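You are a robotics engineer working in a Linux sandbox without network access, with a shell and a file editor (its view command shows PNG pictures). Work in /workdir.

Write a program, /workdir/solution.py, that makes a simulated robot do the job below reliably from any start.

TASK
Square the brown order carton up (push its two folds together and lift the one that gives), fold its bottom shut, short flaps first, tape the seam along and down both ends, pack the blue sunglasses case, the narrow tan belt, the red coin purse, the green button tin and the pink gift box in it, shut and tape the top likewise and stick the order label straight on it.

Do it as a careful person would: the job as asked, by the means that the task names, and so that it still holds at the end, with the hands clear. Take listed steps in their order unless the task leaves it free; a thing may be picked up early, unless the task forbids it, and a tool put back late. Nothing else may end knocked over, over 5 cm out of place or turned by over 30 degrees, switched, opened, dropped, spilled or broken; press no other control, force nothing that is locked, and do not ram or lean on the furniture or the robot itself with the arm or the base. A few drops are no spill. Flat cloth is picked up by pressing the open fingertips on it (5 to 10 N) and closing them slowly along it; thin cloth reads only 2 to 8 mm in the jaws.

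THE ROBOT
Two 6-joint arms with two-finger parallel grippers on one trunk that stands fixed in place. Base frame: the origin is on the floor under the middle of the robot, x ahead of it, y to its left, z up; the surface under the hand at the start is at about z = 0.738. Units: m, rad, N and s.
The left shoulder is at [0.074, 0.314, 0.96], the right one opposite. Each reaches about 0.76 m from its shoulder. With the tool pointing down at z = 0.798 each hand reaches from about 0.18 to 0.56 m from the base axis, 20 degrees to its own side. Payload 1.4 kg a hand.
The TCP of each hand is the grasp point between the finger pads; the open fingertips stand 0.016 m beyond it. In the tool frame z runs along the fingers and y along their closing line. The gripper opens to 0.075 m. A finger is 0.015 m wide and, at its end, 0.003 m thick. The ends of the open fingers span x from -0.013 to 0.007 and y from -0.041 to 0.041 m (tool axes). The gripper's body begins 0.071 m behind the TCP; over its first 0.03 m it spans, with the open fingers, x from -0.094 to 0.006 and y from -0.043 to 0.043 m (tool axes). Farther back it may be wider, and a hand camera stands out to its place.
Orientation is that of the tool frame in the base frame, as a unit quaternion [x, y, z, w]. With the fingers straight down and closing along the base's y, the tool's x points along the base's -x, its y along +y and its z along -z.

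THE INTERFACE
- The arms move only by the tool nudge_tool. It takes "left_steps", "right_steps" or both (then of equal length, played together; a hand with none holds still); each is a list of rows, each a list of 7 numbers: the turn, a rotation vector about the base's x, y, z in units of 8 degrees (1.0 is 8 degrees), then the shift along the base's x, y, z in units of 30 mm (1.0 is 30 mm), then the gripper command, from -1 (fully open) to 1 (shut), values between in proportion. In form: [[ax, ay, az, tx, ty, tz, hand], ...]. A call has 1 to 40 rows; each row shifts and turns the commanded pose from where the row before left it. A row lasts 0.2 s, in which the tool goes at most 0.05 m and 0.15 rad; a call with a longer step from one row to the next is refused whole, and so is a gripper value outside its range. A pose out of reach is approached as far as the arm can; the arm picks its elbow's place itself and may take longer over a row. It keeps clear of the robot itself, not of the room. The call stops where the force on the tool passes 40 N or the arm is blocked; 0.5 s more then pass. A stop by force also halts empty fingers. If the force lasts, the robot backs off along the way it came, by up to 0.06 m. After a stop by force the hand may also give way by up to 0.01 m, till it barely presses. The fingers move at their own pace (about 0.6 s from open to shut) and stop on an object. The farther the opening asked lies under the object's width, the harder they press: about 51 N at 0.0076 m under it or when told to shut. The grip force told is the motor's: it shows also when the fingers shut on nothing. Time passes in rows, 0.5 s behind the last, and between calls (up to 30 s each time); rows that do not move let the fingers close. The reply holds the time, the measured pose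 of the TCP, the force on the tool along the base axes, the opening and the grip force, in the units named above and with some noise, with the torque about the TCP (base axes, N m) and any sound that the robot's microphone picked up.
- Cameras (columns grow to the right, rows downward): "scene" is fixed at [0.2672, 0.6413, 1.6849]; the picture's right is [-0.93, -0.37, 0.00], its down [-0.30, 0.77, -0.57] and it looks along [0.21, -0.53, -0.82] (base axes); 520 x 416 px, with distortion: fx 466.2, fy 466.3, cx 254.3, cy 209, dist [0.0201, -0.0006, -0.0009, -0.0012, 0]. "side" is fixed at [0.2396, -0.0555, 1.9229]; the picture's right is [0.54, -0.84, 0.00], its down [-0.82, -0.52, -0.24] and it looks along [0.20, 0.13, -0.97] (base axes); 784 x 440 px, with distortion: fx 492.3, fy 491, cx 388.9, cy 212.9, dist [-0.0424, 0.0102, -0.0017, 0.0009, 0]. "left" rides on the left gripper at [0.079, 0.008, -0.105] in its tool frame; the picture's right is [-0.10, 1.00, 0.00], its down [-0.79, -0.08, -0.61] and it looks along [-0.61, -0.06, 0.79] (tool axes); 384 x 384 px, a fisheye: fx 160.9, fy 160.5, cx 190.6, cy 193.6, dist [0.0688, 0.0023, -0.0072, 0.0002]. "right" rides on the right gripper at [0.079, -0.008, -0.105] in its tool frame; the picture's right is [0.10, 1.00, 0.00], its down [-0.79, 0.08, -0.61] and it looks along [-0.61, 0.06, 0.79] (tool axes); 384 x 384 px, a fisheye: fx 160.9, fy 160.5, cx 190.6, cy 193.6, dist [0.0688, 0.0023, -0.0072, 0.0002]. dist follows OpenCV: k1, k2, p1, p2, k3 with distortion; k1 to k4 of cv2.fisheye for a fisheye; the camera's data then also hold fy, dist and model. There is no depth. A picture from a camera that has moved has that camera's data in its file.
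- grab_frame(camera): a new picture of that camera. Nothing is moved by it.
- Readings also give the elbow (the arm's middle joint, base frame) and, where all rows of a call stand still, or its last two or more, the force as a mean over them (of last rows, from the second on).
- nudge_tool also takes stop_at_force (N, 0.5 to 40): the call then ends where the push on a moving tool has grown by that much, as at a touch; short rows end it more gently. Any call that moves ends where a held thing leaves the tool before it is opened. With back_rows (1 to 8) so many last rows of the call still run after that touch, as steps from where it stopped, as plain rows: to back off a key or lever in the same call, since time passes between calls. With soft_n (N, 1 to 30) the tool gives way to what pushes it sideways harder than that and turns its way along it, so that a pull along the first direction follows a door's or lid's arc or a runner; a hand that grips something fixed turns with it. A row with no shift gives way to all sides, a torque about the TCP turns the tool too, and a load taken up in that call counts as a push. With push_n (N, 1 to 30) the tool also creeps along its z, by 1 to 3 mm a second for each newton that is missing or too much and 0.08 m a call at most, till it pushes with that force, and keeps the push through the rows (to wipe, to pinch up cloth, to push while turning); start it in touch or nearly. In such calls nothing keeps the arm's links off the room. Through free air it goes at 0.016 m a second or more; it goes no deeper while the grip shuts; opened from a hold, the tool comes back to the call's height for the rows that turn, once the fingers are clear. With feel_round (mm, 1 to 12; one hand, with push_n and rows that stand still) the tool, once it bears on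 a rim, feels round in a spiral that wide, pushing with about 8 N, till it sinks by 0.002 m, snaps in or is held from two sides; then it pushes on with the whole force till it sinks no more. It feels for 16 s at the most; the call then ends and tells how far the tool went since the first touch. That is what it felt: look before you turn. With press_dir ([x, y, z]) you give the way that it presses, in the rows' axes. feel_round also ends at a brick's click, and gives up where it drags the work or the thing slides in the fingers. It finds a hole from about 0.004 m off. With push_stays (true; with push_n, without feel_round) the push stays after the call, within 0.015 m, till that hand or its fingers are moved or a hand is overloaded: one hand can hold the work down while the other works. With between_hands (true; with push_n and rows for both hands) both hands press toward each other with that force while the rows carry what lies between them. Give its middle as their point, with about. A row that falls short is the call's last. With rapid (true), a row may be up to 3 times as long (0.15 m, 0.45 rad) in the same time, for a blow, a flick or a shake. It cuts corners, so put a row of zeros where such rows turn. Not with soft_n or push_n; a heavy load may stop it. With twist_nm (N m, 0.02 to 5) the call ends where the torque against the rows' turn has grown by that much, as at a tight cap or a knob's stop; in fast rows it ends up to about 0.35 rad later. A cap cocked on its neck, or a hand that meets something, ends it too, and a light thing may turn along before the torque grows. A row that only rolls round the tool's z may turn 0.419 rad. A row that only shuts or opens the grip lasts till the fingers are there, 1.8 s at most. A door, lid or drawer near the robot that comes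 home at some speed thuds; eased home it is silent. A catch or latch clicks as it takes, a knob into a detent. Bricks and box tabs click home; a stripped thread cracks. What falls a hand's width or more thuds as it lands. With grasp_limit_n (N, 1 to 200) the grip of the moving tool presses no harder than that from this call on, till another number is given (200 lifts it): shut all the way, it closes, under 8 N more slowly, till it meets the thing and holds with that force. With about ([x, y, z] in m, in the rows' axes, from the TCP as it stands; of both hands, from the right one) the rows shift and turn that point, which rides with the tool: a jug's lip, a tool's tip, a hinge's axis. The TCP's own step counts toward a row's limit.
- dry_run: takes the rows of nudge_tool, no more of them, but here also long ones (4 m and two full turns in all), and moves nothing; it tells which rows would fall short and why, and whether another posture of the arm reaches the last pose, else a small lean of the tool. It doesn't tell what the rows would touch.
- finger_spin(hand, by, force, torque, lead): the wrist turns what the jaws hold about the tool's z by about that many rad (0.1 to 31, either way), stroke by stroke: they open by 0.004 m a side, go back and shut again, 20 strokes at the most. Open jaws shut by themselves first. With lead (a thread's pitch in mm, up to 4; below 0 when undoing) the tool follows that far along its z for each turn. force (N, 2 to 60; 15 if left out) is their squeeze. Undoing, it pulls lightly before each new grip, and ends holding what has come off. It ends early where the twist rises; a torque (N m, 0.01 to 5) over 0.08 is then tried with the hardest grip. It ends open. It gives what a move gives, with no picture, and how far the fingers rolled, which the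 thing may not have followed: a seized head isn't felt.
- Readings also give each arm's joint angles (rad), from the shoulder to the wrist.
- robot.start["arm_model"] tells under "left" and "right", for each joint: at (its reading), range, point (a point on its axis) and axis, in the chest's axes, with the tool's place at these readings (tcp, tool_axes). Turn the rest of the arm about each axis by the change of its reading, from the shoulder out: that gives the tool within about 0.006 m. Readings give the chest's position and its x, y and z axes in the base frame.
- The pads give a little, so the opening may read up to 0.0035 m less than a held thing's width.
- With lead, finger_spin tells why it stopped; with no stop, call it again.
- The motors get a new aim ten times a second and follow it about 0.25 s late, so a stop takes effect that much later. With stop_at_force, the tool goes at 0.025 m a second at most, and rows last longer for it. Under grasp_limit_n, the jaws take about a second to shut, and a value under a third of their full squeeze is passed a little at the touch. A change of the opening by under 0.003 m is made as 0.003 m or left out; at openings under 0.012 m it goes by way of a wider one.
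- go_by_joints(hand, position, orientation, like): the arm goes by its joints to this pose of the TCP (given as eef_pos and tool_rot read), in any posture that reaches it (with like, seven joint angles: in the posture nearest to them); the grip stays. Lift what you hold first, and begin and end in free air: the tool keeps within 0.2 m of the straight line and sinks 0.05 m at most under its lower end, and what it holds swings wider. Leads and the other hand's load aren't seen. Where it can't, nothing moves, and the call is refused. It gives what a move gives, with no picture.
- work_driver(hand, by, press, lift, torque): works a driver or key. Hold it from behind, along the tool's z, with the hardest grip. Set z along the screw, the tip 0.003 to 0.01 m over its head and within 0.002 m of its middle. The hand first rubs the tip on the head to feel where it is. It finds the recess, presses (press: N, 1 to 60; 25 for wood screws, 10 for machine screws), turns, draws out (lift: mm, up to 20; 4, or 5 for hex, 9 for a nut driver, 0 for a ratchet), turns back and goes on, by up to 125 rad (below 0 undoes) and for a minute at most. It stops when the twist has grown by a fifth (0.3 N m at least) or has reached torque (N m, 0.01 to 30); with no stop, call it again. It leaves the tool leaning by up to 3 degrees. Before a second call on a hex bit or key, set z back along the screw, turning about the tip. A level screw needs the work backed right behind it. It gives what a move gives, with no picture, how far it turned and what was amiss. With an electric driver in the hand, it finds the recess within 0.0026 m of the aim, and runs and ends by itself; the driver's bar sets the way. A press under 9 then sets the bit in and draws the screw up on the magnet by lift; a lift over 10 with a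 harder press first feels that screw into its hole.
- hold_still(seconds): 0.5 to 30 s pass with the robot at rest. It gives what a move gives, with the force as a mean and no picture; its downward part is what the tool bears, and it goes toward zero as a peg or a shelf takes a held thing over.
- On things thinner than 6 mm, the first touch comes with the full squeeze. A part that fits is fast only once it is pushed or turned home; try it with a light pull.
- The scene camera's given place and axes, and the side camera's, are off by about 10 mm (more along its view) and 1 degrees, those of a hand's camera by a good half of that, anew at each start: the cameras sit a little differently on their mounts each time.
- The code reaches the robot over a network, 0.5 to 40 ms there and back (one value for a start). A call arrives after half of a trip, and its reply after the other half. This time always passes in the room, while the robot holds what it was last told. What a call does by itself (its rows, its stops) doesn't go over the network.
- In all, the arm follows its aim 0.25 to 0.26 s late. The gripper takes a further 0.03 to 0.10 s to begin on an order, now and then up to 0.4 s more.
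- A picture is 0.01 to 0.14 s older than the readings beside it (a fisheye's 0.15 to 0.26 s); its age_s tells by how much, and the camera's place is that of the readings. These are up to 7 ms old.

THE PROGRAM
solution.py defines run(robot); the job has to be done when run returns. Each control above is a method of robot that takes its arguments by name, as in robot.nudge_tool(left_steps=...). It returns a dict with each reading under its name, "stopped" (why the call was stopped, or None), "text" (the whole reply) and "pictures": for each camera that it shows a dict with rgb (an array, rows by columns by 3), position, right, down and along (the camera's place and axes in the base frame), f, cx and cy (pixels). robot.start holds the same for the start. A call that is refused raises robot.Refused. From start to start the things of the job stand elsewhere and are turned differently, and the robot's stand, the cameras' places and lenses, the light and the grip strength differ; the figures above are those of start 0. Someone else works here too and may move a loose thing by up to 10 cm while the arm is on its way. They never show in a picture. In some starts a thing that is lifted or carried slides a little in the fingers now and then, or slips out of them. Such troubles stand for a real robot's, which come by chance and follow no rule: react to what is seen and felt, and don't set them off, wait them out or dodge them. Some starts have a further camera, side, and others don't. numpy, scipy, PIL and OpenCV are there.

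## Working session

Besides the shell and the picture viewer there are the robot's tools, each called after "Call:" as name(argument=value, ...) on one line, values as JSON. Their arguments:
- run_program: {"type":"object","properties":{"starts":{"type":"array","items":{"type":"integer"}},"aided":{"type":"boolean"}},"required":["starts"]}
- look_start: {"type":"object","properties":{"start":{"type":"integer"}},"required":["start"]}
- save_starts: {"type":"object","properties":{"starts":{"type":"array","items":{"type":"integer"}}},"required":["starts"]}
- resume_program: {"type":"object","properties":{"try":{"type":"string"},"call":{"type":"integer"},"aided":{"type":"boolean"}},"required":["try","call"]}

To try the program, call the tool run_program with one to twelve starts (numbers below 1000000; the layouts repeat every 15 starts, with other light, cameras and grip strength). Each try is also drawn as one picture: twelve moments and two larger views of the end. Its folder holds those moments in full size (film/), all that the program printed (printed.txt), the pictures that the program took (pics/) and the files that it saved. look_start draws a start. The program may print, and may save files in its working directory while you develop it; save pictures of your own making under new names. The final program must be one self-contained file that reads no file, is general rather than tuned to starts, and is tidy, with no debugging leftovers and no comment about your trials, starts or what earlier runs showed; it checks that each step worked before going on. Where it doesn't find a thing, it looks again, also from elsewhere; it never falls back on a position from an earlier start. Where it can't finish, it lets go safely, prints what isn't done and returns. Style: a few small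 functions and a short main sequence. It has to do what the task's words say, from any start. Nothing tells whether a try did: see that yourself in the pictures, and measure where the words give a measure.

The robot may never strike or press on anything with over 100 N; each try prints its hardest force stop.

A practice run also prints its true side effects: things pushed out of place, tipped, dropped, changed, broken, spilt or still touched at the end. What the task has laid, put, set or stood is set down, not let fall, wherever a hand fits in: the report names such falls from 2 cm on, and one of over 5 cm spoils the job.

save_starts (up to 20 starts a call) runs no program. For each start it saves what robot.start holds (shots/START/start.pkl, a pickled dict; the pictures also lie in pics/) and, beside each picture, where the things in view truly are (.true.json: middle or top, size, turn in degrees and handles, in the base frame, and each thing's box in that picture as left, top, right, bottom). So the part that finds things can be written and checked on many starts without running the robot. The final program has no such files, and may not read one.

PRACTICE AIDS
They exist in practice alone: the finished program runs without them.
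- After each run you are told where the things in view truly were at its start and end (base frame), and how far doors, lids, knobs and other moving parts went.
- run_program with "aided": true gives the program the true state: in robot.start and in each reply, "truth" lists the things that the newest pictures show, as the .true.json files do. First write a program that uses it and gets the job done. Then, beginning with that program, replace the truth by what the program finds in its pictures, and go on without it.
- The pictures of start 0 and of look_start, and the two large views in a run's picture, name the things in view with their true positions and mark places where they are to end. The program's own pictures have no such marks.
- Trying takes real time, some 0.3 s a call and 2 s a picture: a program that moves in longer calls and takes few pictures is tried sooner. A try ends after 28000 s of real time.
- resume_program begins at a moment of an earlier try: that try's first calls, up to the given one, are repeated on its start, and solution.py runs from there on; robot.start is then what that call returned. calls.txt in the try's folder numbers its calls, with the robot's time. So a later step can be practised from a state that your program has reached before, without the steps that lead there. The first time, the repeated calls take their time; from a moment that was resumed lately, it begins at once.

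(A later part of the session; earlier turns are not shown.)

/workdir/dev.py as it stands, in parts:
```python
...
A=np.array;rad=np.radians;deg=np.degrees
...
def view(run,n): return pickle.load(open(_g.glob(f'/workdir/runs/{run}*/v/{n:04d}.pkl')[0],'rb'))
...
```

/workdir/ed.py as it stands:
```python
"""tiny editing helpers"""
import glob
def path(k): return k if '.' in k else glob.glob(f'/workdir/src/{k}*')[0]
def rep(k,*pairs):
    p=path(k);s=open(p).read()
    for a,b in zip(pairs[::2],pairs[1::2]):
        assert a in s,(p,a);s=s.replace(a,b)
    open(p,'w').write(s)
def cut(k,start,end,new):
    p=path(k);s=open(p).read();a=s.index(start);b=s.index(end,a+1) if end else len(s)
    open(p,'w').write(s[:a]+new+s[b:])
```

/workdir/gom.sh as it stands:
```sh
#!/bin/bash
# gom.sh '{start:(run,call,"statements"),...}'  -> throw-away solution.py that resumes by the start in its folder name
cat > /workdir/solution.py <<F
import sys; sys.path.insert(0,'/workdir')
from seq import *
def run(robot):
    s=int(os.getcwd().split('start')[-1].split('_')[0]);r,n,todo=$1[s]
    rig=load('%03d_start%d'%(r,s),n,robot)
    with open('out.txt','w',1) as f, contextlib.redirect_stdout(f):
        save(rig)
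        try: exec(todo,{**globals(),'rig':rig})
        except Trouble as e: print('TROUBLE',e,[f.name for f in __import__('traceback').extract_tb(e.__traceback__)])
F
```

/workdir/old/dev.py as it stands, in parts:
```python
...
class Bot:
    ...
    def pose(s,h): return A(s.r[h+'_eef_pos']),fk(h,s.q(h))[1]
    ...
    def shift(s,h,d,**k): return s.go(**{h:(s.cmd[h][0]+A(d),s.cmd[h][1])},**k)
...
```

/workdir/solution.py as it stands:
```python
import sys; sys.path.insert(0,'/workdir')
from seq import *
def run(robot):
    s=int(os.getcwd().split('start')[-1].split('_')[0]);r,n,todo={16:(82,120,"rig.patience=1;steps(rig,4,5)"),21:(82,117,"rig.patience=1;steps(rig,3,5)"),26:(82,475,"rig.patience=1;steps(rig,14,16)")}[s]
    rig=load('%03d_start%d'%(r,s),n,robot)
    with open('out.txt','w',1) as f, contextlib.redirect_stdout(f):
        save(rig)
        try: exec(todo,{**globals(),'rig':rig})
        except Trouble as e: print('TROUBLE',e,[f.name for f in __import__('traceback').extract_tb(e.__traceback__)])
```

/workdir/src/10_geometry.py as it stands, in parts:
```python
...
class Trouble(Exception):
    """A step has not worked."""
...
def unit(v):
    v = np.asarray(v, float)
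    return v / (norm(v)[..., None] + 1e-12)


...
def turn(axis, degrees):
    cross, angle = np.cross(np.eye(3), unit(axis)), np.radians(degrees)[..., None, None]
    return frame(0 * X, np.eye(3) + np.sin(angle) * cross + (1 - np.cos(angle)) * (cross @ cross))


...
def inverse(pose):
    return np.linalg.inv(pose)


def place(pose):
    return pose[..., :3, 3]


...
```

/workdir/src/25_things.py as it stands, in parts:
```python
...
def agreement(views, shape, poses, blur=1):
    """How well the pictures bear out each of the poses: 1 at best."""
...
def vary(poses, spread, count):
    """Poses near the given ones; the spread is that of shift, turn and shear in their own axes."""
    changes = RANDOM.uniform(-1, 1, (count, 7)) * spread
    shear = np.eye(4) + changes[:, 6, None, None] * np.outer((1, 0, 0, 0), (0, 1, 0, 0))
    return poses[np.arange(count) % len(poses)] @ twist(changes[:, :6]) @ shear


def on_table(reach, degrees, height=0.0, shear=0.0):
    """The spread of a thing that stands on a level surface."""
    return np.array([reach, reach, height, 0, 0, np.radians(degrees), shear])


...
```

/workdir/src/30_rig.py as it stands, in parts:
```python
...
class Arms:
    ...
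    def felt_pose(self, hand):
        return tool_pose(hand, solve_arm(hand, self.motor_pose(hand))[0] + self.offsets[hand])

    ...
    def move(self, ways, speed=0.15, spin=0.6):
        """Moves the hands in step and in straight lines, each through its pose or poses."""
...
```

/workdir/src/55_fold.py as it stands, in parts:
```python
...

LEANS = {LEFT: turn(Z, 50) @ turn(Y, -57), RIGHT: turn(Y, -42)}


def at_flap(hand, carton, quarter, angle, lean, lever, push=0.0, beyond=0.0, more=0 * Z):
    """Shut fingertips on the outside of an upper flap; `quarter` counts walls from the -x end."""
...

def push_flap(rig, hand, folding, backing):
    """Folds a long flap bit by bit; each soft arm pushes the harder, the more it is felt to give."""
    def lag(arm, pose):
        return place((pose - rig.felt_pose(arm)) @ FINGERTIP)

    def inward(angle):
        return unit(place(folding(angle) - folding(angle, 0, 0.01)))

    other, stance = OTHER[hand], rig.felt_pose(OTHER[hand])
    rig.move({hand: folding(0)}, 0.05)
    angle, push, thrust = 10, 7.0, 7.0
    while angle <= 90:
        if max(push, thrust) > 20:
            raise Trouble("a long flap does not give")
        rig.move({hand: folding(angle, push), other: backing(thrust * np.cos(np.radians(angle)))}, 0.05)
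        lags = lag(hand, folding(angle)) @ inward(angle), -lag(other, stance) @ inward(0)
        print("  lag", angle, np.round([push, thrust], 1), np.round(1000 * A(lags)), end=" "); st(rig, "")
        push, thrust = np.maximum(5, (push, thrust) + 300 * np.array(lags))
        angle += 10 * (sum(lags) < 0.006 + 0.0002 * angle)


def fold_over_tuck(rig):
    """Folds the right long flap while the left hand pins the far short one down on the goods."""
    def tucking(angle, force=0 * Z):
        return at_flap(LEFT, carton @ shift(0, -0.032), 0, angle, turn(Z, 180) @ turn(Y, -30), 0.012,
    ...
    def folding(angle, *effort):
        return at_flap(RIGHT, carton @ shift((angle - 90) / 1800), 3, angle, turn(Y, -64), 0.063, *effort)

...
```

```bash
cd /workdir && cat old/src_081/55_fold.py | sed -n 25,140p; ls old; cat runs/088_start16/out.txt | cut -c1-200
```

```text
def sweep(rig, pose_for, angles, *effort):
    """Takes each hand along with its flap from one angle to another."""
    carton = rig.things["carton"].pose
    rig.move({hand: [pose_for(hand, carton, angle, *effort) for angle in np.linspace(*ends, 10)]
              for hand, ends in angles.items()}, 0.06)


def fold_short_flaps(rig, lower, right_angle):
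    """Creases both short flaps; folded to 152 degrees, a flap springs back to about level."""
    carton, angles = rig.things["carton"], {LEFT: 152, RIGHT: right_angle}
    rig.opening = dict.fromkeys(HANDS, 0)
    rig.reach(both(at_short_flap, carton.pose, 0, 0, 0.03))
    rig.move(both(at_short_flap, carton.pose, 0), 0.06)
    sweep(rig, at_short_flap, {hand: (0, angles[hand]) for hand in HANDS}, 4)
    rig.wait(12)
    sweep(rig, at_short_flap, {hand: (angles[hand], 30) for hand in HANDS})
    carton.shape = carton_shape(lower, (90, 0))


def fold_over_tuck(rig):
    """Pins the carton by its far short flap, till the right long flap is pinned down on that."""
    def tucking(angle, force=0 * Z):
        return at_flap(LEFT, carton @ shift(0, -0.028), 0, angle, turn(Z, 180) @ turn(Y, -30), 0.012,
                       more=apply(turn(Z, 90), force))

    carton = rig.things["carton"].pose
    above = tucking(90) @ shift(z=-0.12)
    rig.go(LEFT, above)
    rig.move({LEFT: [tucking(60), tucking(100, PINNING)]}, 0.06)
    rig.move({RIGHT: [at_long_flap(RIGHT, carton @ shift((angle - 90) / 1800), angle, 7)
                      for angle in range(0, 91, 10)]}, 0.06)
    rig.move({LEFT: [tucking(90), above]})
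    rig.move({RIGHT: at_long_flap(RIGHT, carton, 90, 3, 0, PINNING)}, 0.06)


def fold_long_flaps(rig, lower):
    """Creases both long flaps; at once while the carton is empty, so that it is not pushed away."""
    carton, hands = rig.things["carton"], HANDS if lower == OPEN else [LEFT]
    rig.reach({RIGHT: at_long_flap(RIGHT, carton.pose, 0, 0, 0.03)})
    if lower == SHUT:
        fold_over_tuck(rig)
    rig.go(LEFT, at_long_flap(LEFT, carton.pose, 0, 0, 0.03))
    sweep(rig, at_long_flap, dict.fromkeys(hands, (0, 90)), 7)
    rig.wait(10)
    sweep(rig, at_long_flap, dict.fromkeys(HANDS, (90, 50)))
    rig.move(both(at_long_flap, carton.pose, 50, 0, 0.03))
    carton.shape = carton_shape(lower, (90, 90 * SPRING_BACK))


ba.py
dev.py
dev1.py
feat.py
fitm.py
fitm2.py
geo.py
kin.py
src1
src_081
tips.py
CK 120 t=216
STEP 4 folding the long bottom flaps
  see 126 carton 0.77  [0.406 0.011] 91 skew -2 moved 2 err [ 0  0 -1] [-0.  -0.   1.4]
  see 137 carton 0.67  [0.436 0.013] 152 skew -3 moved 9 err [-1  1 -1] [0.  0.  1.8]
  see 148 carton 0.70  [0.441 0.021] 158 skew 2 moved 1 err [ 0  1 -1] [0.  0.  1.6]
  lag 10 [7. 7.] [-6. -8.] 153  L[ 2  4 -1] R[-3 -5  0] | bbf=3 fbf=10 lbf=94 lw=87 rbf=92 [0.404, -0.058, 0.886] -21.0 90 
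  lag 20 [5.3 5. ] [ 1. -5.] 154  L[3 5 0] R[-4 -5  0] | bbf=4 fbf=12 lbf=94 lw=87 rbf=92 [0.404, -0.057, 0.888] -21.0 91 
  lag 30 [5.6 5. ] [ 4. -2.] 155  L[2 5 1] R[-4 -7  1] | bbf=6 btf=2 fbf=14 lbf=94 lw=87 rbf=92 [0.409, -0.052, 0.886] -21.0 90 
  lag 40 [6.8 5. ] [4. 5.] 156  L[4 7 0] R[-5 -8  0] | bbf=8 btf=2 fbf=14 lbf=94 lw=87 rbf=92 [0.413, -0.045, 0.886] -22.0 90 
  lag 50 [7.9 6.5] [2. 8.] 157  L[5 8 1] R[-4 -9  2] | bbf=9 btf=2 fbf=13 lbf=94 lw=87 rbf=92 [0.413, -0.041, 0.886] -23.0 90 
  lag 60 [8.4 8.8] [-3.  8.] 158  L[4 7 1] R[ -4 -10   3] | bbf=10 btf=2 fbf=8 lbf=94 lw=87 rbf=92 [0.413, -0.04, 0.886] -23.0 90 
  lag 70 [ 7.5 11.4] [-8. 11.] 159  L[2 8 0] R[-3 -9  3] | bbf=10 fbf=10 lbf=94 lw=87 rbf=92 [0.414, -0.038, 0.886] -23.0 90 
  lag 80 [ 5.  14.6] [-11.  15.] 160  L[1 8 0] R[-5 -9  7] | bbf=11 fbf=11 ftf=-3 lbf=94 lw=87 rbf=92 [0.416, -0.033, 0.886] -24.0 90 
  lag 90 [ 5. 19.] [-14.  22.] 161  L[2 8 1] R[ -7 -10  10] | bbf=10 fbf=12 ftf=-6 lbf=94 lw=87 rbf=92 [0.419, -0.027, 0.886] -24.0 90 
  lag 10 [7. 7.] [5. 4.] 165  L[3 6 1] R[-5 -6 10] | bbf=28 fbf=21 ftf=5 lbf=93 lw=87 rbf=92 [0.421, -0.026, 0.886] -23.0 89 
  lag 10 [8.5 8.2] [3. 4.] 166  L[4 6 1] R[-2 -7  8] | bbf=30 fbf=21 ftf=4 lbf=93 lw=88 rbf=92 [0.421, -0.026, 0.886] -23.0 89 
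  lag 20 [9.2 9.5] [-3.  4.] 167  L[6 5 2] R[-1 -4  7] | bbf=45 fbf=21 ftf=3 lbf=93 lw=88 rbf=92 [0.421, -0.025, 0.886] -23.0 89 
  lag 30 [ 8.4 10.7] [-4.  3.] 168  L[5 4 2] R[-2 -6  7] | bbf=53 fbf=20 ftf=5 lbf=93 lw=89 rbf=92 [0.421, -0.026, 0.886] -23.0 90 
  lag 40 [ 7.  11.7] [-3.  3.] 169  L[3 5 2] R[-2 -5  5] | bbf=59 fbf=20 ftf=5 lbf=93 lw=89 rbf=92 [0.421, -0.025, 0.886] -23.0 90 
  lag 50 [ 6.2 12.7] [-3.  2.] 170  L[2 4 3] R[-2 -5  5] | bbf=66 fbf=20 ftf=4 lbf=93 lw=89 rbf=92 [0.421, -0.025, 0.886] -23.0 90 
  lag 60 [ 5.3 13.4] [-4. -1.] 171  L[0 0 3] R[ 1 -2  5] | bbf=62 fbf=16 lbf=93 lw=88 rbf=92 [0.425, -0.016, 0.886] -23.0 90 
  lag 70 [ 5.  13.1] [-4. -1.] 172  L[ 1 -1  4] R[-2 -2  5] | bbf=67 fbf=16 lbf=93 lw=88 rbf=92 [0.425, -0.016, 0.886] -23.0 90 
  lag 80 [ 5.  12.9] [-4.  1.] 173  L[0 0 4] R[2 0 5] | bbf=74 fbf=16 lbf=93 lw=88 rbf=92 [0.425, -0.016, 0.886] -23.0 90 
  lag 90 [ 5.  13.1] [-5. 14.] 174  L[-1 -1  4] R[-3 -2 -1] | bbf=82 fbf=12 lbf=93 lw=88 rbf=92 [0.424, -0.014, 0.886] -23.0 90 
  short [7, 59]
TROUBLE 177 a flap has not gone down ['fold_long_flaps', 'crease']
177   state L[ 0  0 -1] R[ 0  0 -2] | bbf=48 fbf=8 lbf=93 lw=87 rbf=92 [0.433, -0.005, 0.886] -21.0 90 
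GAVE UP 
```

```bash
cd /workdir && ./py tmp/l.py 088_start16 120 200 | cut -c1-190; ls runs/088_start16 runs/088_start16/film
```

```text
121 L[128 70 146] F[0 0 -1] R[-121 70 142] F[0 0 -1] lbf=94 rbf=92 | C [1 -1 1] [0 0 -1]
124 L[128 70 146] F[0 0 -1] R[-120 76 141] F[-1 1 -2] lbf=94 rbf=92 | C [1 -1 1] [0 0 -1]
127 L[142 -107 -29] F[0 0 1] R[54 162 141] F[-1 -2 2] lbf=94 rbf=92 | C [29 21 1] [0 0 -68]
128 L[142 -107 -29] F[-1 0 0] R[17 187 -27] F[-1 0 0] lbf=94 rbf=92 | C [29 21 1] [0 0 -68]
129 L[129 -73 -24] F[2 0 0] R[34 157 -24] F[-1 2 1] lbf=94 rbf=92 | C [28 22 1] [0 0 -68]
130 L[121 54 -26] F[1 1 1] R[-128 54 -29] F[-4 -1 0] lbf=94 lw=91 rbf=92 | C [-23 41 1] [0 0 -68]
131 L[155 55 -28] F[-1 0 0] R[-162 54 -25] F[-1 0 0] lbf=94 lw=91 rbf=92 | C [-22 41 1] [0 0 -68]
132 L[119 -187 75] F[0 0 0] R[-162 55 -25] F[-2 0 0] rbf=92 | C [0 9 1] [0 0 -7]
135 L[119 -187 75] F[0 0 0] R[26 136 143] F[-2 -1 1] lbf=94 lw=91 rbf=92 | C [0 9 1] [0 0 -7]
138 L[163 47 -29] F[1 0 0] R[26 137 142] F[-1 -1 2] lbf=94 lw=91 rbf=92 | C [0 9 1] [0 0 -7]
139 L[163 47 -29] F[-1 -1 -1] R[-156 80 -27] F[5 2 1] lbf=94 lw=91 rbf=92 | C [0 9 1] [0 0 -7]
140 L[125 51 -24] F[5 -1 0] R[-122 76 -27] F[-6 1 -1] lbf=94 lw=87 rbf=92 | C [2 9 1] [0 0 -7]
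141 L[121 53 -25] F[3 -1 0] R[-129 54 -28] F[-4 -1 0] lbf=94 lw=87 rbf=92 | C [-1 4 1] [0 0 -7]
142 L[155 53 -28] F[-2 1 0] R[-162 54 -26] F[5 0 -1] lbf=94 lw=87 rbf=92 | C [-1 4 1] [0 0 -7]
143 L[154 -162 63] F[2 2 -1] R[-162 54 -25] F[4 1 -1] lbf=94 rbf=92 | C [-1 4 1] [0 0 -7]
146 L[154 -162 63] F[0 1 -1] R[-55 164 122] F[1 0 -1] lbf=94 lw=87 rbf=92 | C [0 -1 1] [0 0 -2]
149 L[2 -120 32] F[2 0 -2] R[-55 164 123] F[1 0 -1] lbf=94 lw=87 rbf=92 | C [0 -1 1] [0 0 -2]
150 L[2 -120 32] F[2 0 0] R[0 123 61] F[-1 -2 1] lbf=94 lw=87 rbf=92 | C [0 -1 1] [0 0 -2]
151 L[1 -92 28] F[-3 -2 0] R[0 124 61] F[-1 -1 1] lbf=94 lw=87 rbf=92 | C [0 -1 1] [0 0 -2]
152 L[1 -92 27] F[-2 0 0] R[0 96 60] F[2 2 -1] lbf=94 lw=87 rbf=92 | C [0 -1 1] [0 0 -2]
153 L[4 -84 28] F[0 -4 -1] R[0 75 66] F[1 6 0] bbf=3 fbf=10 lbf=94 lw=87 rbf=92 | C [1 3 1] [0 0 -1]
154 L[3 -87 27] F[-1 -6 0] R[0 71 59] F[1 6 0] bbf=4 fbf=12 lbf=94 lw=87 rbf=92 | C [1 1 2] [-1 0 -1]
155 L[2 -90 27] F[0 -5 1] R[1 66 49] F[1 7 1] bbf=6 fbf=14 lbf=94 lw=87 rbf=92 | C [0 -5 1] [0 0 0]
156 L[-1 -97 27] F[-1 -7 0] R[3 60 38] F[1 9 0] bbf=8 fbf=14 lbf=94 lw=87 rbf=92 | C [-3 -13 1] [0 0 -1]
157 L[-3 -100 27] F[-2 -9 1] R[6 61 24] F[1 10 2] bbf=9 fbf=13 lbf=94 lw=87 rbf=92 | C [-3 -17 1] [0 0 -2]
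158 L[-4 -100 26] F[-1 -8 1] R[9 64 11] F[0 10 3] bbf=10 fbf=8 lbf=94 lw=87 rbf=92 | C [-3 -18 1] [0 0 -2]
159 L[-5 -103 26] F[1 -8 0] R[9 62 3] F[0 9 3] bbf=10 fbf=10 lbf=94 lw=87 rbf=92 | C [-4 -20 1] [0 0 -2]
160 L[-6 -107 26] F[2 -8 0] R[7 59 -1] F[1 10 7] bbf=11 fbf=11 ftf=-3 lbf=94 lw=87 rbf=92 | C [-5 -25 1] [0 0 -3]
161 L[-8 -113 26] F[2 -8 1] R[5 52 -7] F[3 12 10] bbf=10 fbf=12 ftf=-6 lbf=94 lw=87 rbf=92 | C [-6 -32 1] [0 0 -3]
162 L[-9 -114 26] F[1 -8 1] R[6 54 -16] F[1 10 25] bbf=10 fbf=11 ftf=-6 lbf=94 lw=87 rbf=92 | C [-6 -32 1] [0 0 -3]
163 L[-1 -134 58] F[2 -1 -2] R[7 51 -25] F[1 3 9] bbf=4 fbf=12 ftf=-3 lbf=93 lw=87 rbf=92 | C [-5 -47 1] [0 0 -2]
164 L[-2 -109 57] F[1 -7 0] R[7 55 -27] F[1 5 10] bbf=13 fbf=20 ftf=5 lbf=93 lw=87 rbf=92 | C [-5 -34 1] [0 0 -2]
165 L[-2 -88 58] F[0 -7 1] R[8 55 -27] F[2 7 10] bbf=28 fbf=21 ftf=5 lbf=93 lw=87 rbf=92 | C [-5 -34 2] [1 0 -2]
166 L[0 -86 58] F[-2 -7 1] R[8 55 -26] F[-1 7 8] bbf=30 fbf=21 ftf=4 lbf=93 lw=88 rbf=92 | C [-5 -33 2] [1 0 -2]
167 L[2 -69 54] F[-4 -7 2] R[8 55 -26] F[-1 4 7] bbf=45 fbf=21 ftf=3 lbf=93 lw=88 rbf=92 | C [-3 -34 3] [1 -1 -2]
168 L[5 -59 49] F[-3 -6 2] R[8 54 -26] F[0 7 7] bbf=53 fbf=20 ftf=5 lbf=93 rbf=92 | C [-3 -34 1] [0 0 -2]
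169 L[5 -54 43] F[-1 -6 2] R[8 54 -26] F[0 5 5] bbf=59 fbf=20 ftf=5 lbf=93 rbf=92 | C [-3 -34 1] [0 0 -2]
170 L[4 -49 37] F[0 -4 3] R[8 53 -26] F[0 5 5] bbf=66 fbf=20 ftf=4 lbf=93 rbf=92 | C [-3 -35 1] [0 0 -2]
171 L[4 -36 33] F[0 0 3] R[8 50 -26] F[-1 2 5] bbf=62 fbf=16 lbf=93 lw=88 rbf=92 | C [-3 -44 1] [0 0 -2]
172 L[4 -31 25] F[-1 0 4] R[8 50 -26] F[1 3 5] bbf=67 fbf=16 lbf=93 lw=88 rbf=92 | C [-3 -44 1] [0 0 -2]
173 L[4 -29 14] F[1 0 4] R[8 52 -27] F[-2 0 5] bbf=74 fbf=16 lbf=93 lw=88 rbf=92 | C [-3 -44 1] [0 0 -2]
174 L[4 -28 3] F[0 1 4] R[16 66 -35] F[2 3 -1] bbf=82 fbf=12 lbf=93 lw=88 rbf=92 | C [-2 -46 1] [0 0 -2]
176 L[-1 -46 42] F[0 0 -2] R[-3 38 38] F[0 0 0] bbf=48 fbf=8 lbf=93 lw=87 rbf=92 | C [-6 -58 1] [0 0 0]
177 L[-1 -66 64] F[1 0 -1] R[-2 57 61] F[0 0 -2] bbf=48 fbf=8 lbf=93 lw=87 rbf=92 | C [-6 -58 1] [0 0 0]
runs/088_start16:
calls.txt
ck120.pkl
film
film.png
log.pkl
out.txt
pics
printed.txt
solution.py
v

runs/088_start16/film:
00_216s.png
01_230s.png
02_246s.png
03_246s.png
04_261s.png
05_276s.png
06_291s.png
07_307s.png
08_323s.png
09_323s.png
10_324s.png
11_324s.png
```

```bash
cd /workdir && cat > tmp/e.py <<'E'
from ed import *
cut('55','def push_flap','def fold_over_tuck','''def push_flap(rig, hand, folding, backing):
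    """Folds a long flap bit by bit; each soft arm pushes the harder, the more it is felt to give."""
    def lag(arm, pose):
        return place(pose @ FINGERTIP - rig.felt_pose(arm) @ FINGERTIP)

    def inward(angle):
        return unit(place(folding(angle) - folding(angle, 0, 0.01)))

    other, stance = OTHER[hand], rig.felt_pose(OTHER[hand])
    rig.move({hand: folding(0)}, 0.05)
    angle, push, thrust = 10, 7.0, 7.0
    while angle <= 90:
        if max(push, thrust) > 20:
            raise Trouble("a long flap does not give")
        level = np.cos(np.radians(angle))
        sunk = -UNFELT_GIVE * push * level
        rig.move({hand: folding(angle, push, sunk), other: backing(thrust * level)}, 0.05)
        lags = lag(hand, folding(angle, 0, sunk)) @ inward(angle), -lag(other, stance) @ inward(0)
        print("  lag", angle, np.round([push, thrust], 1), np.round(1000 * A(lags)), end=" "); st(rig, "")
        push, thrust = np.maximum(5, (push, thrust) + 250 * np.array(lags))
        angle += 10 * (sum(lags) < 0.00025 * angle)


''')
rep('55','RIGHT: turn(Y, -42)}\n','RIGHT: turn(Y, -42)}\n# How far fingers and card give for each newton, beyond what the motors feel.\nUNFELT_GIVE = 0.002\n')
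E
./py tmp/e.py; ./gom.sh '{16:(82,120,"rig.patience=1;steps(rig,4,5)"),33:(82,119,"rig.patience=1;steps(rig,4,5)"),21:(82,117,"rig.patience=1;steps(rig,3,5)"),26:(82,475,"rig.patience=1;steps(rig,14,16)")}'
```

```text
(no output)
```

Call:
resume_program(try="082_start16", call=120, aided=true)

```text
start 16: the program ran to its end; ended at 328 s after 62 calls; force stops 0; side effects: none; picture: runs/089_start16/film.png
truly, at the start (base frame, m): blue sunglasses case middle [0.58, 0.314, 0.77], turned 55.0 degrees; brown order carton inside top [0.42, 0.014, 0.838], turned -122.0 degrees; narrow tan belt middle [0.485, 0.326, 0.767], turned 52.0 degrees; red coin purse middle [0.672, 0.293, 0.765], turned 57.0 degrees; green button tin middle [0.547, 0.404, 0.765], turned 72.0 degrees; pink gift box middle [0.614, 0.218, 0.769], turned 46.0 degrees; order label middle [0.454, -0.646, 0.825], turned -74.0 degrees; brown order carton back bottom flap middle [0.288, -0.104, 0.761], turned to 0.0 degrees (shut 90.0, open 0.0); brown order carton right bottom flap middle [0.273, -0.136, 0.754], turned to -0.0 degrees (shut 90.0, open 0.0); brown order carton back wall middle [0.368, -0.154, 0.761], turned to 178.0 degrees (shut 90.0, open 0.0); brown order carton front bottom flap middle [0.378, 0.04, 0.751], turned to 0.0 degrees (shut 90.0, open 0.0); brown order carton left bottom flap middle [0.4, 0.068, 0.758], turned to 0.0 degrees (shut 90.0, open 0.0); brown order carton back top flap middle [0.447, -0.203, 0.761], turned to 0.0 degrees (shut 90.0, open 0.0); brown order carton left wall middle [0.476, 0.02, 0.758], turned to 2.0 degrees (shut 90.0, open 0.0); brown order carton front top flap middle [0.537, -0.059, 0.751], turned to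 0.0 degrees (shut 90.0, open 0.0); brown order carton left top flap middle [0.552, -0.027, 0.758], turned to 0.0 degrees (shut 90.0, open 0.0)
truly, at the end (base frame, m): brown order carton middle [0.408, -0.056, 0.886], turned -20.0 degrees; blue sunglasses case middle [0.58, 0.314, 0.77], turned 55.0 degrees; brown order carton inside top [0.437, 0.026, 0.93], turned -20.0 degrees; narrow tan belt middle [0.485, 0.326, 0.767], turned 52.0 degrees; red coin purse middle [0.672, 0.293, 0.765], turned 57.0 degrees; green button tin middle [0.547, 0.404, 0.765], turned 72.0 degrees; pink gift box middle [0.614, 0.218, 0.769], turned 46.0 degrees; order label middle [0.454, -0.646, 0.825], turned -74.0 degrees; brown order carton front bottom flap middle [0.42, -0.023, 0.962], turned to 53.5 degrees (shut 90.0, open 0.0); brown order carton back bottom flap middle [0.461, 0.074, 0.963], turned to 52.4 degrees (shut 90.0, open 0.0); brown order carton left bottom flap middle [0.365, 0.05, 0.93], turned to 94.0 degrees (shut 90.0, open 0.0); brown order carton left wall middle [0.325, 0.066, 0.886], turned to 87.8 degrees (shut 90.0, open 0.0); brown order carton back wall middle [0.472, 0.106, 0.886], turned to 92.2 degrees (shut 90.0, open 0.0); brown order carton right bottom flap middle [0.515, 0.0, 0.931], turned to 92.4 degrees (shut 90.0, open 0.0); brown order carton right wall middle [0.555, -0.016, 0.886], turned to 87.8 degrees (shut 90.0, open 0.0); brown order carton left top flap middle [0.325, 0.066, 0.796], turned to -0.0 degrees (shut 90.0, open 0.0)
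truly, parts that move: brown order carton back bottom flap turns from 90 (shut) to 0 (open) degrees: 0 at the start, 0 to 88.8 on the way, 52.4 at the end; brown order carton right bottom flap turns from 90 (shut) to 0 (open) degrees: -0 at the start, -0 to 92.5 on the way, 92.4 at the end; brown order carton back wall turns from 90 (shut) to 0 (open) degrees: 178 at the start, 89.6 to 178 on the way, 92.2 at the end; brown order carton front bottom flap turns from 90 (shut) to 0 (open) degrees: 0 at the start, 0 to 90.4 on the way, 53.5 at the end; brown order carton left bottom flap turns from 90 (shut) to 0 (open) degrees: 0 at the start, 0 to 94.2 on the way, 94 at the end; brown order carton back top flap turns from 90 (shut) to 0 (open) degrees: 0 at the start, 0 to 2 on the way, 1.8 at the end; brown order carton left wall turns from 90 (shut) to 0 (open) degrees: 2 at the start, 2 to 90.5 on the way, 87.8 at the end; brown order carton front top flap turns from 90 (shut) to 0 (open) degrees: 0 at the start, -0.2 to 2.9 on the way, 0.1 at the end
```

```bash
cd /workdir && cat runs/089_start16/out.txt | cut -c1-200
```

```text
CK 120 t=216
STEP 4 folding the long bottom flaps
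  see 126 carton 0.77  [0.405 0.011] 91 skew -2 moved 1 err [-1  0 -1] [-0.  -0.   1.3]
  see 137 carton 0.66  [0.437 0.014] 152 skew -1 moved 7 err [ 0  1 -1] [0.  0.  0.1]
  see 148 carton 0.71  [0.438 0.022] 160 skew 1 moved 3 err [-1  2 -1] [0. 0. 2.]
  lag 10 [7. 7.] [-3. -5.] 153  L[4 4 1] R[-3 -6  1] | bbf=5 fbf=16 lbf=94 lw=87 rbf=92 [0.407, -0.057, 0.886] -20.0 90 
  lag 20 [6.3 5.8] [ 1. -4.] 154  L[1 5 0] R[-3 -7  2] | bbf=5 fbf=22 lbf=94 lw=87 rbf=92 [0.407, -0.056, 0.886] -20.0 90 
  lag 30 [6.4 5. ] [ 2. -3.] 155  L[1 5 2] R[-2 -5  5] | bbf=5 btf=2 fbf=31 lbf=94 lw=87 rbf=92 [0.408, -0.056, 0.886] -20.0 90 
  lag 40 [6.9 5. ] [-0. -2.] 156  L[1 3 0] R[-3 -5  5] | bbf=5 btf=2 fbf=43 lbf=94 lw=87 rbf=92 [0.408, -0.056, 0.886] -20.0 90 
  lag 50 [6.8 5. ] [ 0. -2.] 157  L[-2  3  0] R[-3 -5  6] | bbf=5 btf=2 fbf=53 lbf=94 lw=87 rbf=92 [0.408, -0.056, 0.886] -20.0 90 
  lag 60 [6.9 5. ] [-0. -2.] 158  L[0 2 1] R[-2 -2  6] | bbf=5 btf=2 fbf=61 lbf=94 lw=87 rbf=92 [0.408, -0.056, 0.886] -20.0 90 
  lag 70 [6.8 5. ] [-1. -1.] 159  L[1 2 0] R[-2 -2  7] | bbf=3 fbf=70 lbf=94 lw=87 rbf=92 [0.408, -0.056, 0.886] -20.0 90 
  lag 80 [6.6 5. ] [-1. -1.] 160  L[-1  1 -1] R[0 0 7] | bbf=2 fbf=78 lbf=94 lw=87 rbf=92 [0.407, -0.056, 0.886] -20.0 90 
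  lag 90 [6.3 5. ] [-1.  0.] 161  L[-1  1 -2] R[-1 -1  6] | fbf=86 lbf=94 lw=87 rbf=92 [0.407, -0.056, 0.886] -20.0 90 
  lag 10 [7. 7.] [-4. -1.] 165  L[4 6 1] R[-3 -5 22] | bbf=18 fbf=90 lbf=94 lw=87 rbf=92 [0.407, -0.058, 0.886] -20.0 90 
  lag 20 [6.1 6.7] [-1.  0.] 166  L[1 6 6] R[-3 -4 22] | bbf=24 fbf=90 ftf=2 lbf=94 lw=87 rbf=92 [0.406, -0.059, 0.886] -20.0 90 
  lag 30 [5.8 6.7] [-1.  1.] 167  L[2 6 5] R[-4 -4 21] | bbf=34 fbf=90 ftf=2 lbf=94 lw=87 rbf=92 [0.406, -0.06, 0.886] -20.0 90 
  lag 40 [5.4 6.8] [-1.  1.] 168  L[0 5 5] R[-4 -3 21] | bbf=41 fbf=90 ftf=2 lbf=94 lw=87 rbf=92 [0.406, -0.06, 0.886] -20.0 90 
  lag 50 [5.3 7. ] [-1.  1.] 169  L[-1  5  5] R[-2 -3 22] | bbf=51 fbf=90 ftf=2 lbf=94 lw=87 rbf=92 [0.406, -0.06, 0.886] -20.0 90 
  lag 60 [5.  7.2] [-2.  1.] 170  L[-2  4  5] R[-3 -2 20] | bbf=61 fbf=90 ftf=2 lbf=94 lw=87 rbf=92 [0.406, -0.059, 0.886] -20.0 90 
  lag 70 [5.  7.4] [-1.  0.] 171  L[0 2 5] R[-2 -2 21] | bbf=69 fbf=90 ftf=2 lbf=94 lw=87 rbf=92 [0.407, -0.059, 0.886] -20.0 90 
  lag 80 [5.  7.4] [1. 1.] 172  L[0 1 6] R[-1 -2 22] | bbf=76 fbf=90 lbf=94 lw=87 rbf=92 [0.407, -0.058, 0.886] -20.0 90 
  lag 90 [5.2 7.6] [-1. -0.] 173  L[0 1 5] R[-1  0 21] | bbf=87 fbf=90 lbf=94 lw=87 rbf=92 [0.407, -0.057, 0.886] -20.0 90 
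  short [3, 12]
  see 182 carton 0.69  [0.439 0.023] 161 skew 2 moved 2 err [ 0  1 -1] [0.  0.  1.6]
182 DONE fold_long_flaps L[2 0 1] R[1 0 1] | bbf=52 fbf=53 lbf=94 lw=87 rbf=92 [0.408, -0.056, 0.886] -20.0 90 
CK 182 t=328
```

Call:
resume_program(try="082_start26", call=475, aided=true)

```text
start 26: the program ran to its end; ended at 1055 s after 82 calls; force stops 0; side effects: none; picture: runs/090_start26/film.png
truly, at the start (base frame, m): brown order carton middle [0.486, 0.133, 0.735], turned -70.0 degrees; blue sunglasses case middle [0.595, 0.466, 0.754], turned -68.0 degrees; brown order carton inside top [0.444, 0.117, 0.822], turned -70.0 degrees; narrow tan belt middle [0.657, 0.54, 0.751], turned -71.0 degrees; red coin purse middle [0.527, 0.401, 0.749], turned -66.0 degrees; green button tin middle [0.689, 0.446, 0.749], turned -51.0 degrees; pink gift box middle [0.496, 0.491, 0.752], turned -77.0 degrees; order label middle [0.613, -0.443, 0.808], turned -55.0 degrees; brown order carton front bottom flap middle [0.398, 0.101, 0.735], turned to 0.0 degrees (shut 90.0, open 0.0); brown order carton left bottom flap middle [0.39, 0.135, 0.742], turned to 0.0 degrees (shut 90.0, open 0.0); brown order carton back bottom flap middle [0.457, -0.059, 0.745], turned to 0.0 degrees (shut 90.0, open 0.0); brown order carton left wall middle [0.474, 0.166, 0.742], turned to 2.0 degrees (shut 90.0, open 0.0); brown order carton back wall middle [0.545, -0.027, 0.745], turned to 178.0 degrees (shut 90.0, open 0.0); brown order carton left top flap middle [0.559, 0.197, 0.742], turned to 0.0 degrees (shut 90.0, open 0.0); brown order carton front top flap middle [0.574, 0.165, 0.735], turned to 0.0 degrees (shut 90.0, open 0.0); cream picking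 tray middle [0.592, 0.465, 0.739], turned -71.0 degrees
truly, at the end (base frame, m): brown order carton middle [0.485, 0.097, 0.786], turned -23.0 degrees; blue sunglasses case middle [0.487, 0.047, 0.757], turned -23.0 degrees; brown order carton inside top [0.452, 0.017, 0.741], turned -23.0 degrees; narrow tan belt middle [0.497, -0.043, 0.754], turned -167.0 degrees; red coin purse middle [0.48, 0.049, 0.786], turned -22.0 degrees; green button tin middle [0.496, -0.04, 0.78], turned -69.0 degrees; pink gift box middle [0.43, -0.021, 0.752], turned -19.0 degrees; order label middle [0.613, -0.443, 0.808], turned -55.0 degrees; brown order carton back top flap middle [0.437, -0.034, 0.862], turned to 53.1 degrees (shut 90.0, open 0.0); brown order carton front top flap middle [0.472, 0.066, 0.863], turned to 52.0 degrees (shut 90.0, open 0.0); brown order carton left top flap middle [0.383, 0.047, 0.832], turned to 91.1 degrees (shut 90.0, open 0.0); brown order carton back wall middle [0.424, -0.065, 0.786], turned to 92.0 degrees (shut 90.0, open 0.0); brown order carton left wall middle [0.342, 0.062, 0.786], turned to 88.0 degrees (shut 90.0, open 0.0); brown order carton right top flap middle [0.527, -0.016, 0.833], turned to 88.8 degrees (shut 90.0, open 0.0); brown order carton left bottom flap middle [0.383, 0.047, 0.739], turned to 89.8 degrees (shut 90.0, open 0.0); brown order carton back bottom flap middle [0.441, -0.026, 0.735], turned to 90.0 degrees (shut 90.0, open 0.0)
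truly, parts that move: brown order carton front bottom flap turns from 90 (shut) to 0 (open) degrees: 0 at the start, 0 to 90.4 on the way, 90 at the end; brown order carton left bottom flap turns from 90 (shut) to 0 (open) degrees: 0 at the start, 0 to 150.6 on the way, 89.8 at the end; brown order carton back bottom flap turns from 90 (shut) to 0 (open) degrees: 0 at the start, 0 to 90.4 on the way, 90 at the end; brown order carton left wall turns from 90 (shut) to 0 (open) degrees: 2 at the start, 2 to 135 on the way, 88 at the end; brown order carton back wall turns from 90 (shut) to 0 (open) degrees: 178 at the start, 45 to 178 on the way, 92 at the end; brown order carton left top flap turns from 90 (shut) to 0 (open) degrees: 0 at the start, 0 to 150.1 on the way, 91.1 at the end; brown order carton front top flap turns from 90 (shut) to 0 (open) degrees: 0 at the start, -0.7 to 88.2 on the way, 52 at the end; brown order carton back top flap turns from 90 (shut) to 0 (open) degrees: 0 at the start, -1.2 to 90.3 on the way, 53.1 at the end
```

```bash
cd /workdir && cat runs/090_start26/out.txt | cut -c1-200
```

```text
CK 475 t=895
STEP 14 folding the short top flaps
  see 481 carton 0.78  [0.424 0.003] 86 skew -1 moved 7 err [ 8 -2  0] [-0. -0. -1.]
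  short [3, 2]
  see 494 carton 0.76  [0.423 0.001] 84 skew -4 moved 2 err [ 7 -4  0] [-0.  -0.  -2.3]
494 DONE fold_short_flaps L[1 0 0] R[ 1  0 -1] | ltf=91 lw=88 rbf=89 rtf=61 [0.515, -0.003, 0.786] -95.0 90 
CK 494 t=937
STEP 15 folding the long top flaps
  see 500 carton 0.54  [0.426 0.004] 97 skew 1 moved 5 err [11 -1  0] [-0.  -0.  10.4]
  see 511 carton 0.79  [0.474 0.032] 139 skew -1 moved 25 err [ 9  2 -1] [-0.  -0.   1.3]
  see 522 carton 0.63  [0.449 0.018] 162 skew -1 moved 4 err [ 6 -3 -1] [-0.  -0.   3.2]
  lag 10 [7. 7.] [-3. -3.] 527  L[ 1  2 17] R[-4 -6  2] | bbf=90 btf=18 fbf=90 rbf=89 rtf=112 [0.487, 0.098, 0.786] -23.0 90 
  lag 20 [6.2 6.2] [-2. -3.] 528  L[ 3  0 18] R[-3 -6  3] | btf=26 fbf=90 ltf=91 rbf=89 rtf=112 [0.487, 0.098, 0.786] -23.0 90 
  lag 30 [5.6 5.5] [-2. -3.] 529  L[ 1  1 16] R[-2 -5  4] | btf=35 fbf=90 ltf=91 rbf=89 rtf=112 [0.487, 0.098, 0.786] -23.0 90 
  lag 40 [5.2 5. ] [-0. -2.] 530  L[ 1  0 18] R[ 1 -6  5] | btf=42 fbf=90 ltf=91 rbf=89 rtf=112 [0.487, 0.098, 0.786] -23.0 90 
  lag 50 [5.1 5. ] [ 0. -2.] 531  L[ 0  1 16] R[ 1 -6  5] | btf=49 fbf=90 ltf=91 rbf=89 rtf=112 [0.487, 0.098, 0.786] -23.0 90 
  lag 60 [5.3 5. ] [ 2. -2.] 532  L[ 0  0 15] R[ 2 -4  6] | btf=56 fbf=90 ltf=91 rbf=89 rtf=112 [0.487, 0.098, 0.786] -23.0 90 
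  lag 70 [5.7 5. ] [ 1. -1.] 533  L[ 0  1 14] R[ 1 -3  5] | bbf=90 btf=65 ltf=91 rbf=89 rtf=112 [0.487, 0.098, 0.786] -23.0 90 
  lag 80 [6. 5.] [-3. -1.] 534  L[ 0  1 15] R[-1 -2  6] | bbf=90 btf=78 ltf=91 rbf=89 rtf=112 [0.487, 0.098, 0.786] -23.0 90 
  lag 90 [5.3 5. ] [-2. -1.] 535  L[ 1 -1 17] R[-1  0  8] | bbf=90 btf=85 ltf=91 rbf=89 rtf=112 [0.487, 0.098, 0.786] -23.0 90 
  lag 10 [7. 7.] [-4. -2.] 540  L[2 6 1] R[ 0 -2 17] | bbf=90 btf=90 ftf=21 ltf=91 rbf=89 rtf=90 [0.485, 0.097, 0.786] -23.0 90 
  lag 20 [5.9 6.5] [-2. -2.] 541  L[0 7 5] R[-2 -2 21] | bbf=90 btf=90 ftf=28 ltf=91 rbf=89 rtf=90 [0.485, 0.097, 0.786] -23.0 90 
  lag 30 [5.3 6.1] [-3. -2.] 542  L[0 7 5] R[-1 -1 20] | bbf=90 btf=90 ftf=38 ltf=91 rbf=89 rtf=90 [0.485, 0.097, 0.786] -23.0 90 
  lag 40 [5.  5.6] [-5. -1.] 543  L[0 6 5] R[-1 -2 21] | bbf=90 btf=90 ftf=47 ltf=91 rbf=89 rtf=90 [0.485, 0.097, 0.786] -23.0 90 
  lag 50 [5.  5.3] [-5. -1.] 544  L[-1  5  6] R[-1 -1 20] | bbf=90 btf=90 ftf=55 ltf=91 rbf=89 rtf=90 [0.485, 0.097, 0.786] -23.0 90 
  lag 60 [5. 5.] [-6. -1.] 545  L[0 5 6] R[-3 -1 21] | bbf=90 btf=90 fbf=90 ftf=66 ltf=91 rtf=90 [0.485, 0.097, 0.786] -23.0 90 
  lag 70 [5. 5.] [-3. -1.] 546  L[0 2 5] R[ 1  0 19] | bbf=90 btf=90 fbf=90 ftf=71 ltf=91 rtf=90 [0.485, 0.097, 0.786] -23.0 90 
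  lag 80 [5. 5.] [-3. -0.] 547  L[1 1 5] R[ 0 -1 18] | bbf=90 btf=90 fbf=90 ftf=79 ltf=91 lw=88 rtf=90 [0.485, 0.097, 0.786] -23.0 90 
  lag 90 [5. 5.] [-2. -0.] 548  L[1 0 7] R[ 1  0 18] | bbf=90 btf=90 fbf=90 ftf=87 ltf=91 lw=88 rtf=90 [0.485, 0.097, 0.786] -23.0 90 
  short [5, 10]
  see 557 carton 0.70  [0.448 0.015] 163 skew -1 moved 3 err [ 7 -5 -1] [-0.  -0.   3.9]
557 DONE fold_long_flaps L[ 1  0 -1] R[1 0 0] | bbf=90 btf=53 ftf=52 lbf=89 ltf=91 lw=88 rtf=88 [0.485, 0.097, 0.786] -23.0 90 
CK 557 t=1055
```

```bash
cd /workdir && ./py -c "
import cv2,numpy as np
a=[cv2.imread('runs/090_start26/v/fit%04d.png'%n) for n in (494,500)]
cv2.imwrite('tmp/a.png',np.vstack(a))"
```

```text
(no output)
```

View /workdir/tmp/a.png

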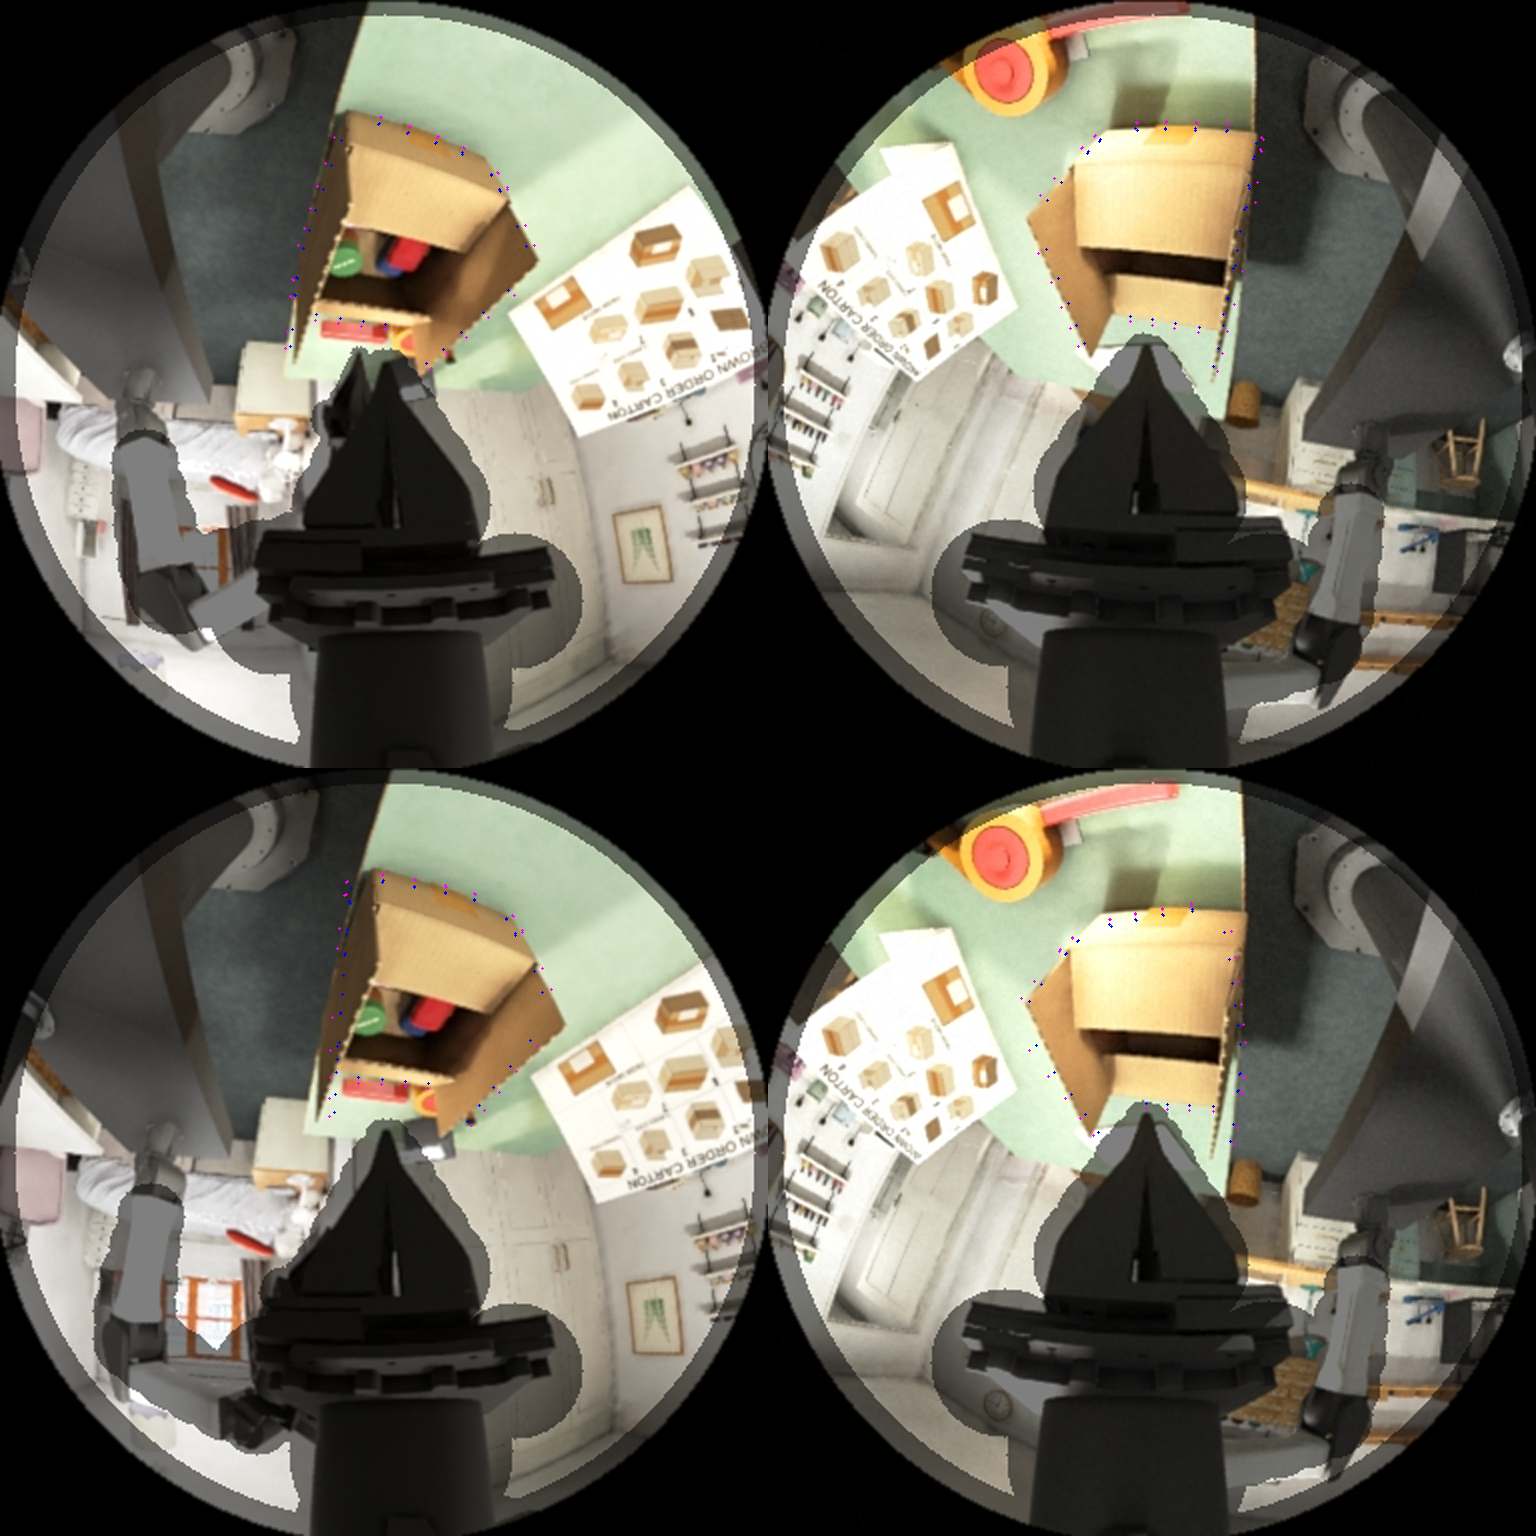

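```bash
cd /workdir && cat > tmp/h.py <<'E'
"""how reliable is the fit on the carton views of a run"""
from dev import *
import dev,glob,re
cases=[]
for d in sorted(glob.glob('runs/082_start*'))[:int(sys.argv[1])]+['runs/090_start26']:
    run=d[5:]
    for l in open(d+'/out.txt'):
        m=re.match(r'  see (\d+) carton',l)
        if not m: continue
        n=int(m[1])
        try: V=[view(run,n-3),view(run,n)]
        except Exception: continue
        if V[0].hand==V[1].hand: continue
        cases.append((run,n,V))
print(len(cases));t=time.time();bad=0;S=[]
for run,n,V in cases[::-2]:
    c=V[1].things['carton']
    R=[dev._fit(V,c.shape,c.pose@(np.eye(4) if k<2 else shift(.05,-.06)@turn(Z,12)),SHOVED) for k in range(3)]
    L=dev._fit(V,c.shape,max(R,key=lambda r:r[1])[0],on_table(.02,12,shear=.2),300)
    s=A([r[1] for r in R]);b=max(s.max(),L[1]);S.append(b-s)
    if (b-s).max()>.05: print(run,n,s.round(2),round(L[1],2))
S=A(S);print((S>.05).mean(0),(S>.02).mean(0),(time.time()-t)/len(S)/3.5)
E
./py tmp/h.py 4
```

```text
85
082_start20 641 [0.84 0.8  0.87] 0.84
082_start20 448 [0.77 0.79 0.73] 0.61
082_start19 304 [0.84 0.84 0.44] 0.66
082_start16 261 [0.35 0.38 0.66] 0.66
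082_start15 537 [0.8  0.74 0.8 ] 0.78
082_start15 500 [0.8  0.8  0.73] 0.78
082_start15 148 [0.76 0.78 0.68] 0.78
[0.023 0.07  0.093] [0.256 0.209 0.302] 0.18669531590914804
```

```bash
cd /workdir && cat > tmp/h2.py <<'E'
from dev import *
import dev,glob,re
cases=[]
for d in sorted(glob.glob('runs/082_start*'))[:int(sys.argv[1])]+['runs/090_start26']:
    run=d[5:]
    for l in open(d+'/out.txt'):
        m=re.match(r'  see (\d+) carton',l)
        if not m: continue
        n=int(m[1])
        try: V=[view(run,n-3),view(run,n)]
        except Exception: continue
        if V[0].hand==V[1].hand: continue
        cases.append((run,n,V))
def mk(N,b6,b3,last,keep):
  def fit(views, shape, guess, spread, count=1500):
    poses = np.vstack([[guess], vary(guess[None], spread, count)])[:, None]
    step = np.minimum(spread, [0.03, 0.03, 0.02, 0.3, 0.3, 0.3, 0.3])
    for scale in np.geomspace(1, last, N):
        blur = 6 if scale > b6 else 3 if scale > b3 else 1
        scores = agreement(views, shape, np.vstack(poses), blur).reshape(poses.shape[:2])
        scores -= (abs(place(inverse(guess) @ poses)) > spread[:3] + 1e-6).any(-1)
        rivals = np.argsort(-scores.max(0))[:int(keep + scale * count ** 0.5)]
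        best = poses[scores.argmax(0)[rivals], rivals]
        poses = np.vstack([best, vary(best, scale * step, len(best) * (7 + 50 // len(best)))])
        poses = poses.reshape(-1, *best.shape)
    return best[0], scores.max()
  return fit
F=[mk(20,.6,.25,.02,1),mk(50,.6,.25,.02,1),mk(50,.8,.45,.03,2),mk(80,.85,.5,.03,3)]
S=[];T=np.zeros(len(F))
for run,n,V in cases[::-2]:
    c=V[1].things['carton'];s=[]
    for i,f in enumerate(F):
        t=time.time();s.append([f(V,c.shape,c.pose@(np.eye(4) if k<1 else shift(.05,-.06)@turn(Z,12)),SHOVED)[1] for k in range(2)]);T[i]+=time.time()-t
    S.append(np.max(s)-A(s))
S=A(S)
for i in range(len(F)): print(i,(S[:,i]>.1).mean(0),(S[:,i]>.05).mean(0),(S[:,i]>.02).mean(0),T[i]/len(S)/2)
E
./py tmp/h2.py 8
```

```text
0 [0.132 0.121] [0.22  0.209] [0.385 0.451] 0.19271389206687173
1 [0.132 0.154] [0.286 0.231] [0.418 0.473] 0.28098561868562805
2 [0.088 0.11 ] [0.132 0.242] [0.275 0.44 ] 0.2825874181894156
3 [0.099 0.099] [0.165 0.209] [0.363 0.396] 0.39367511246230574
```

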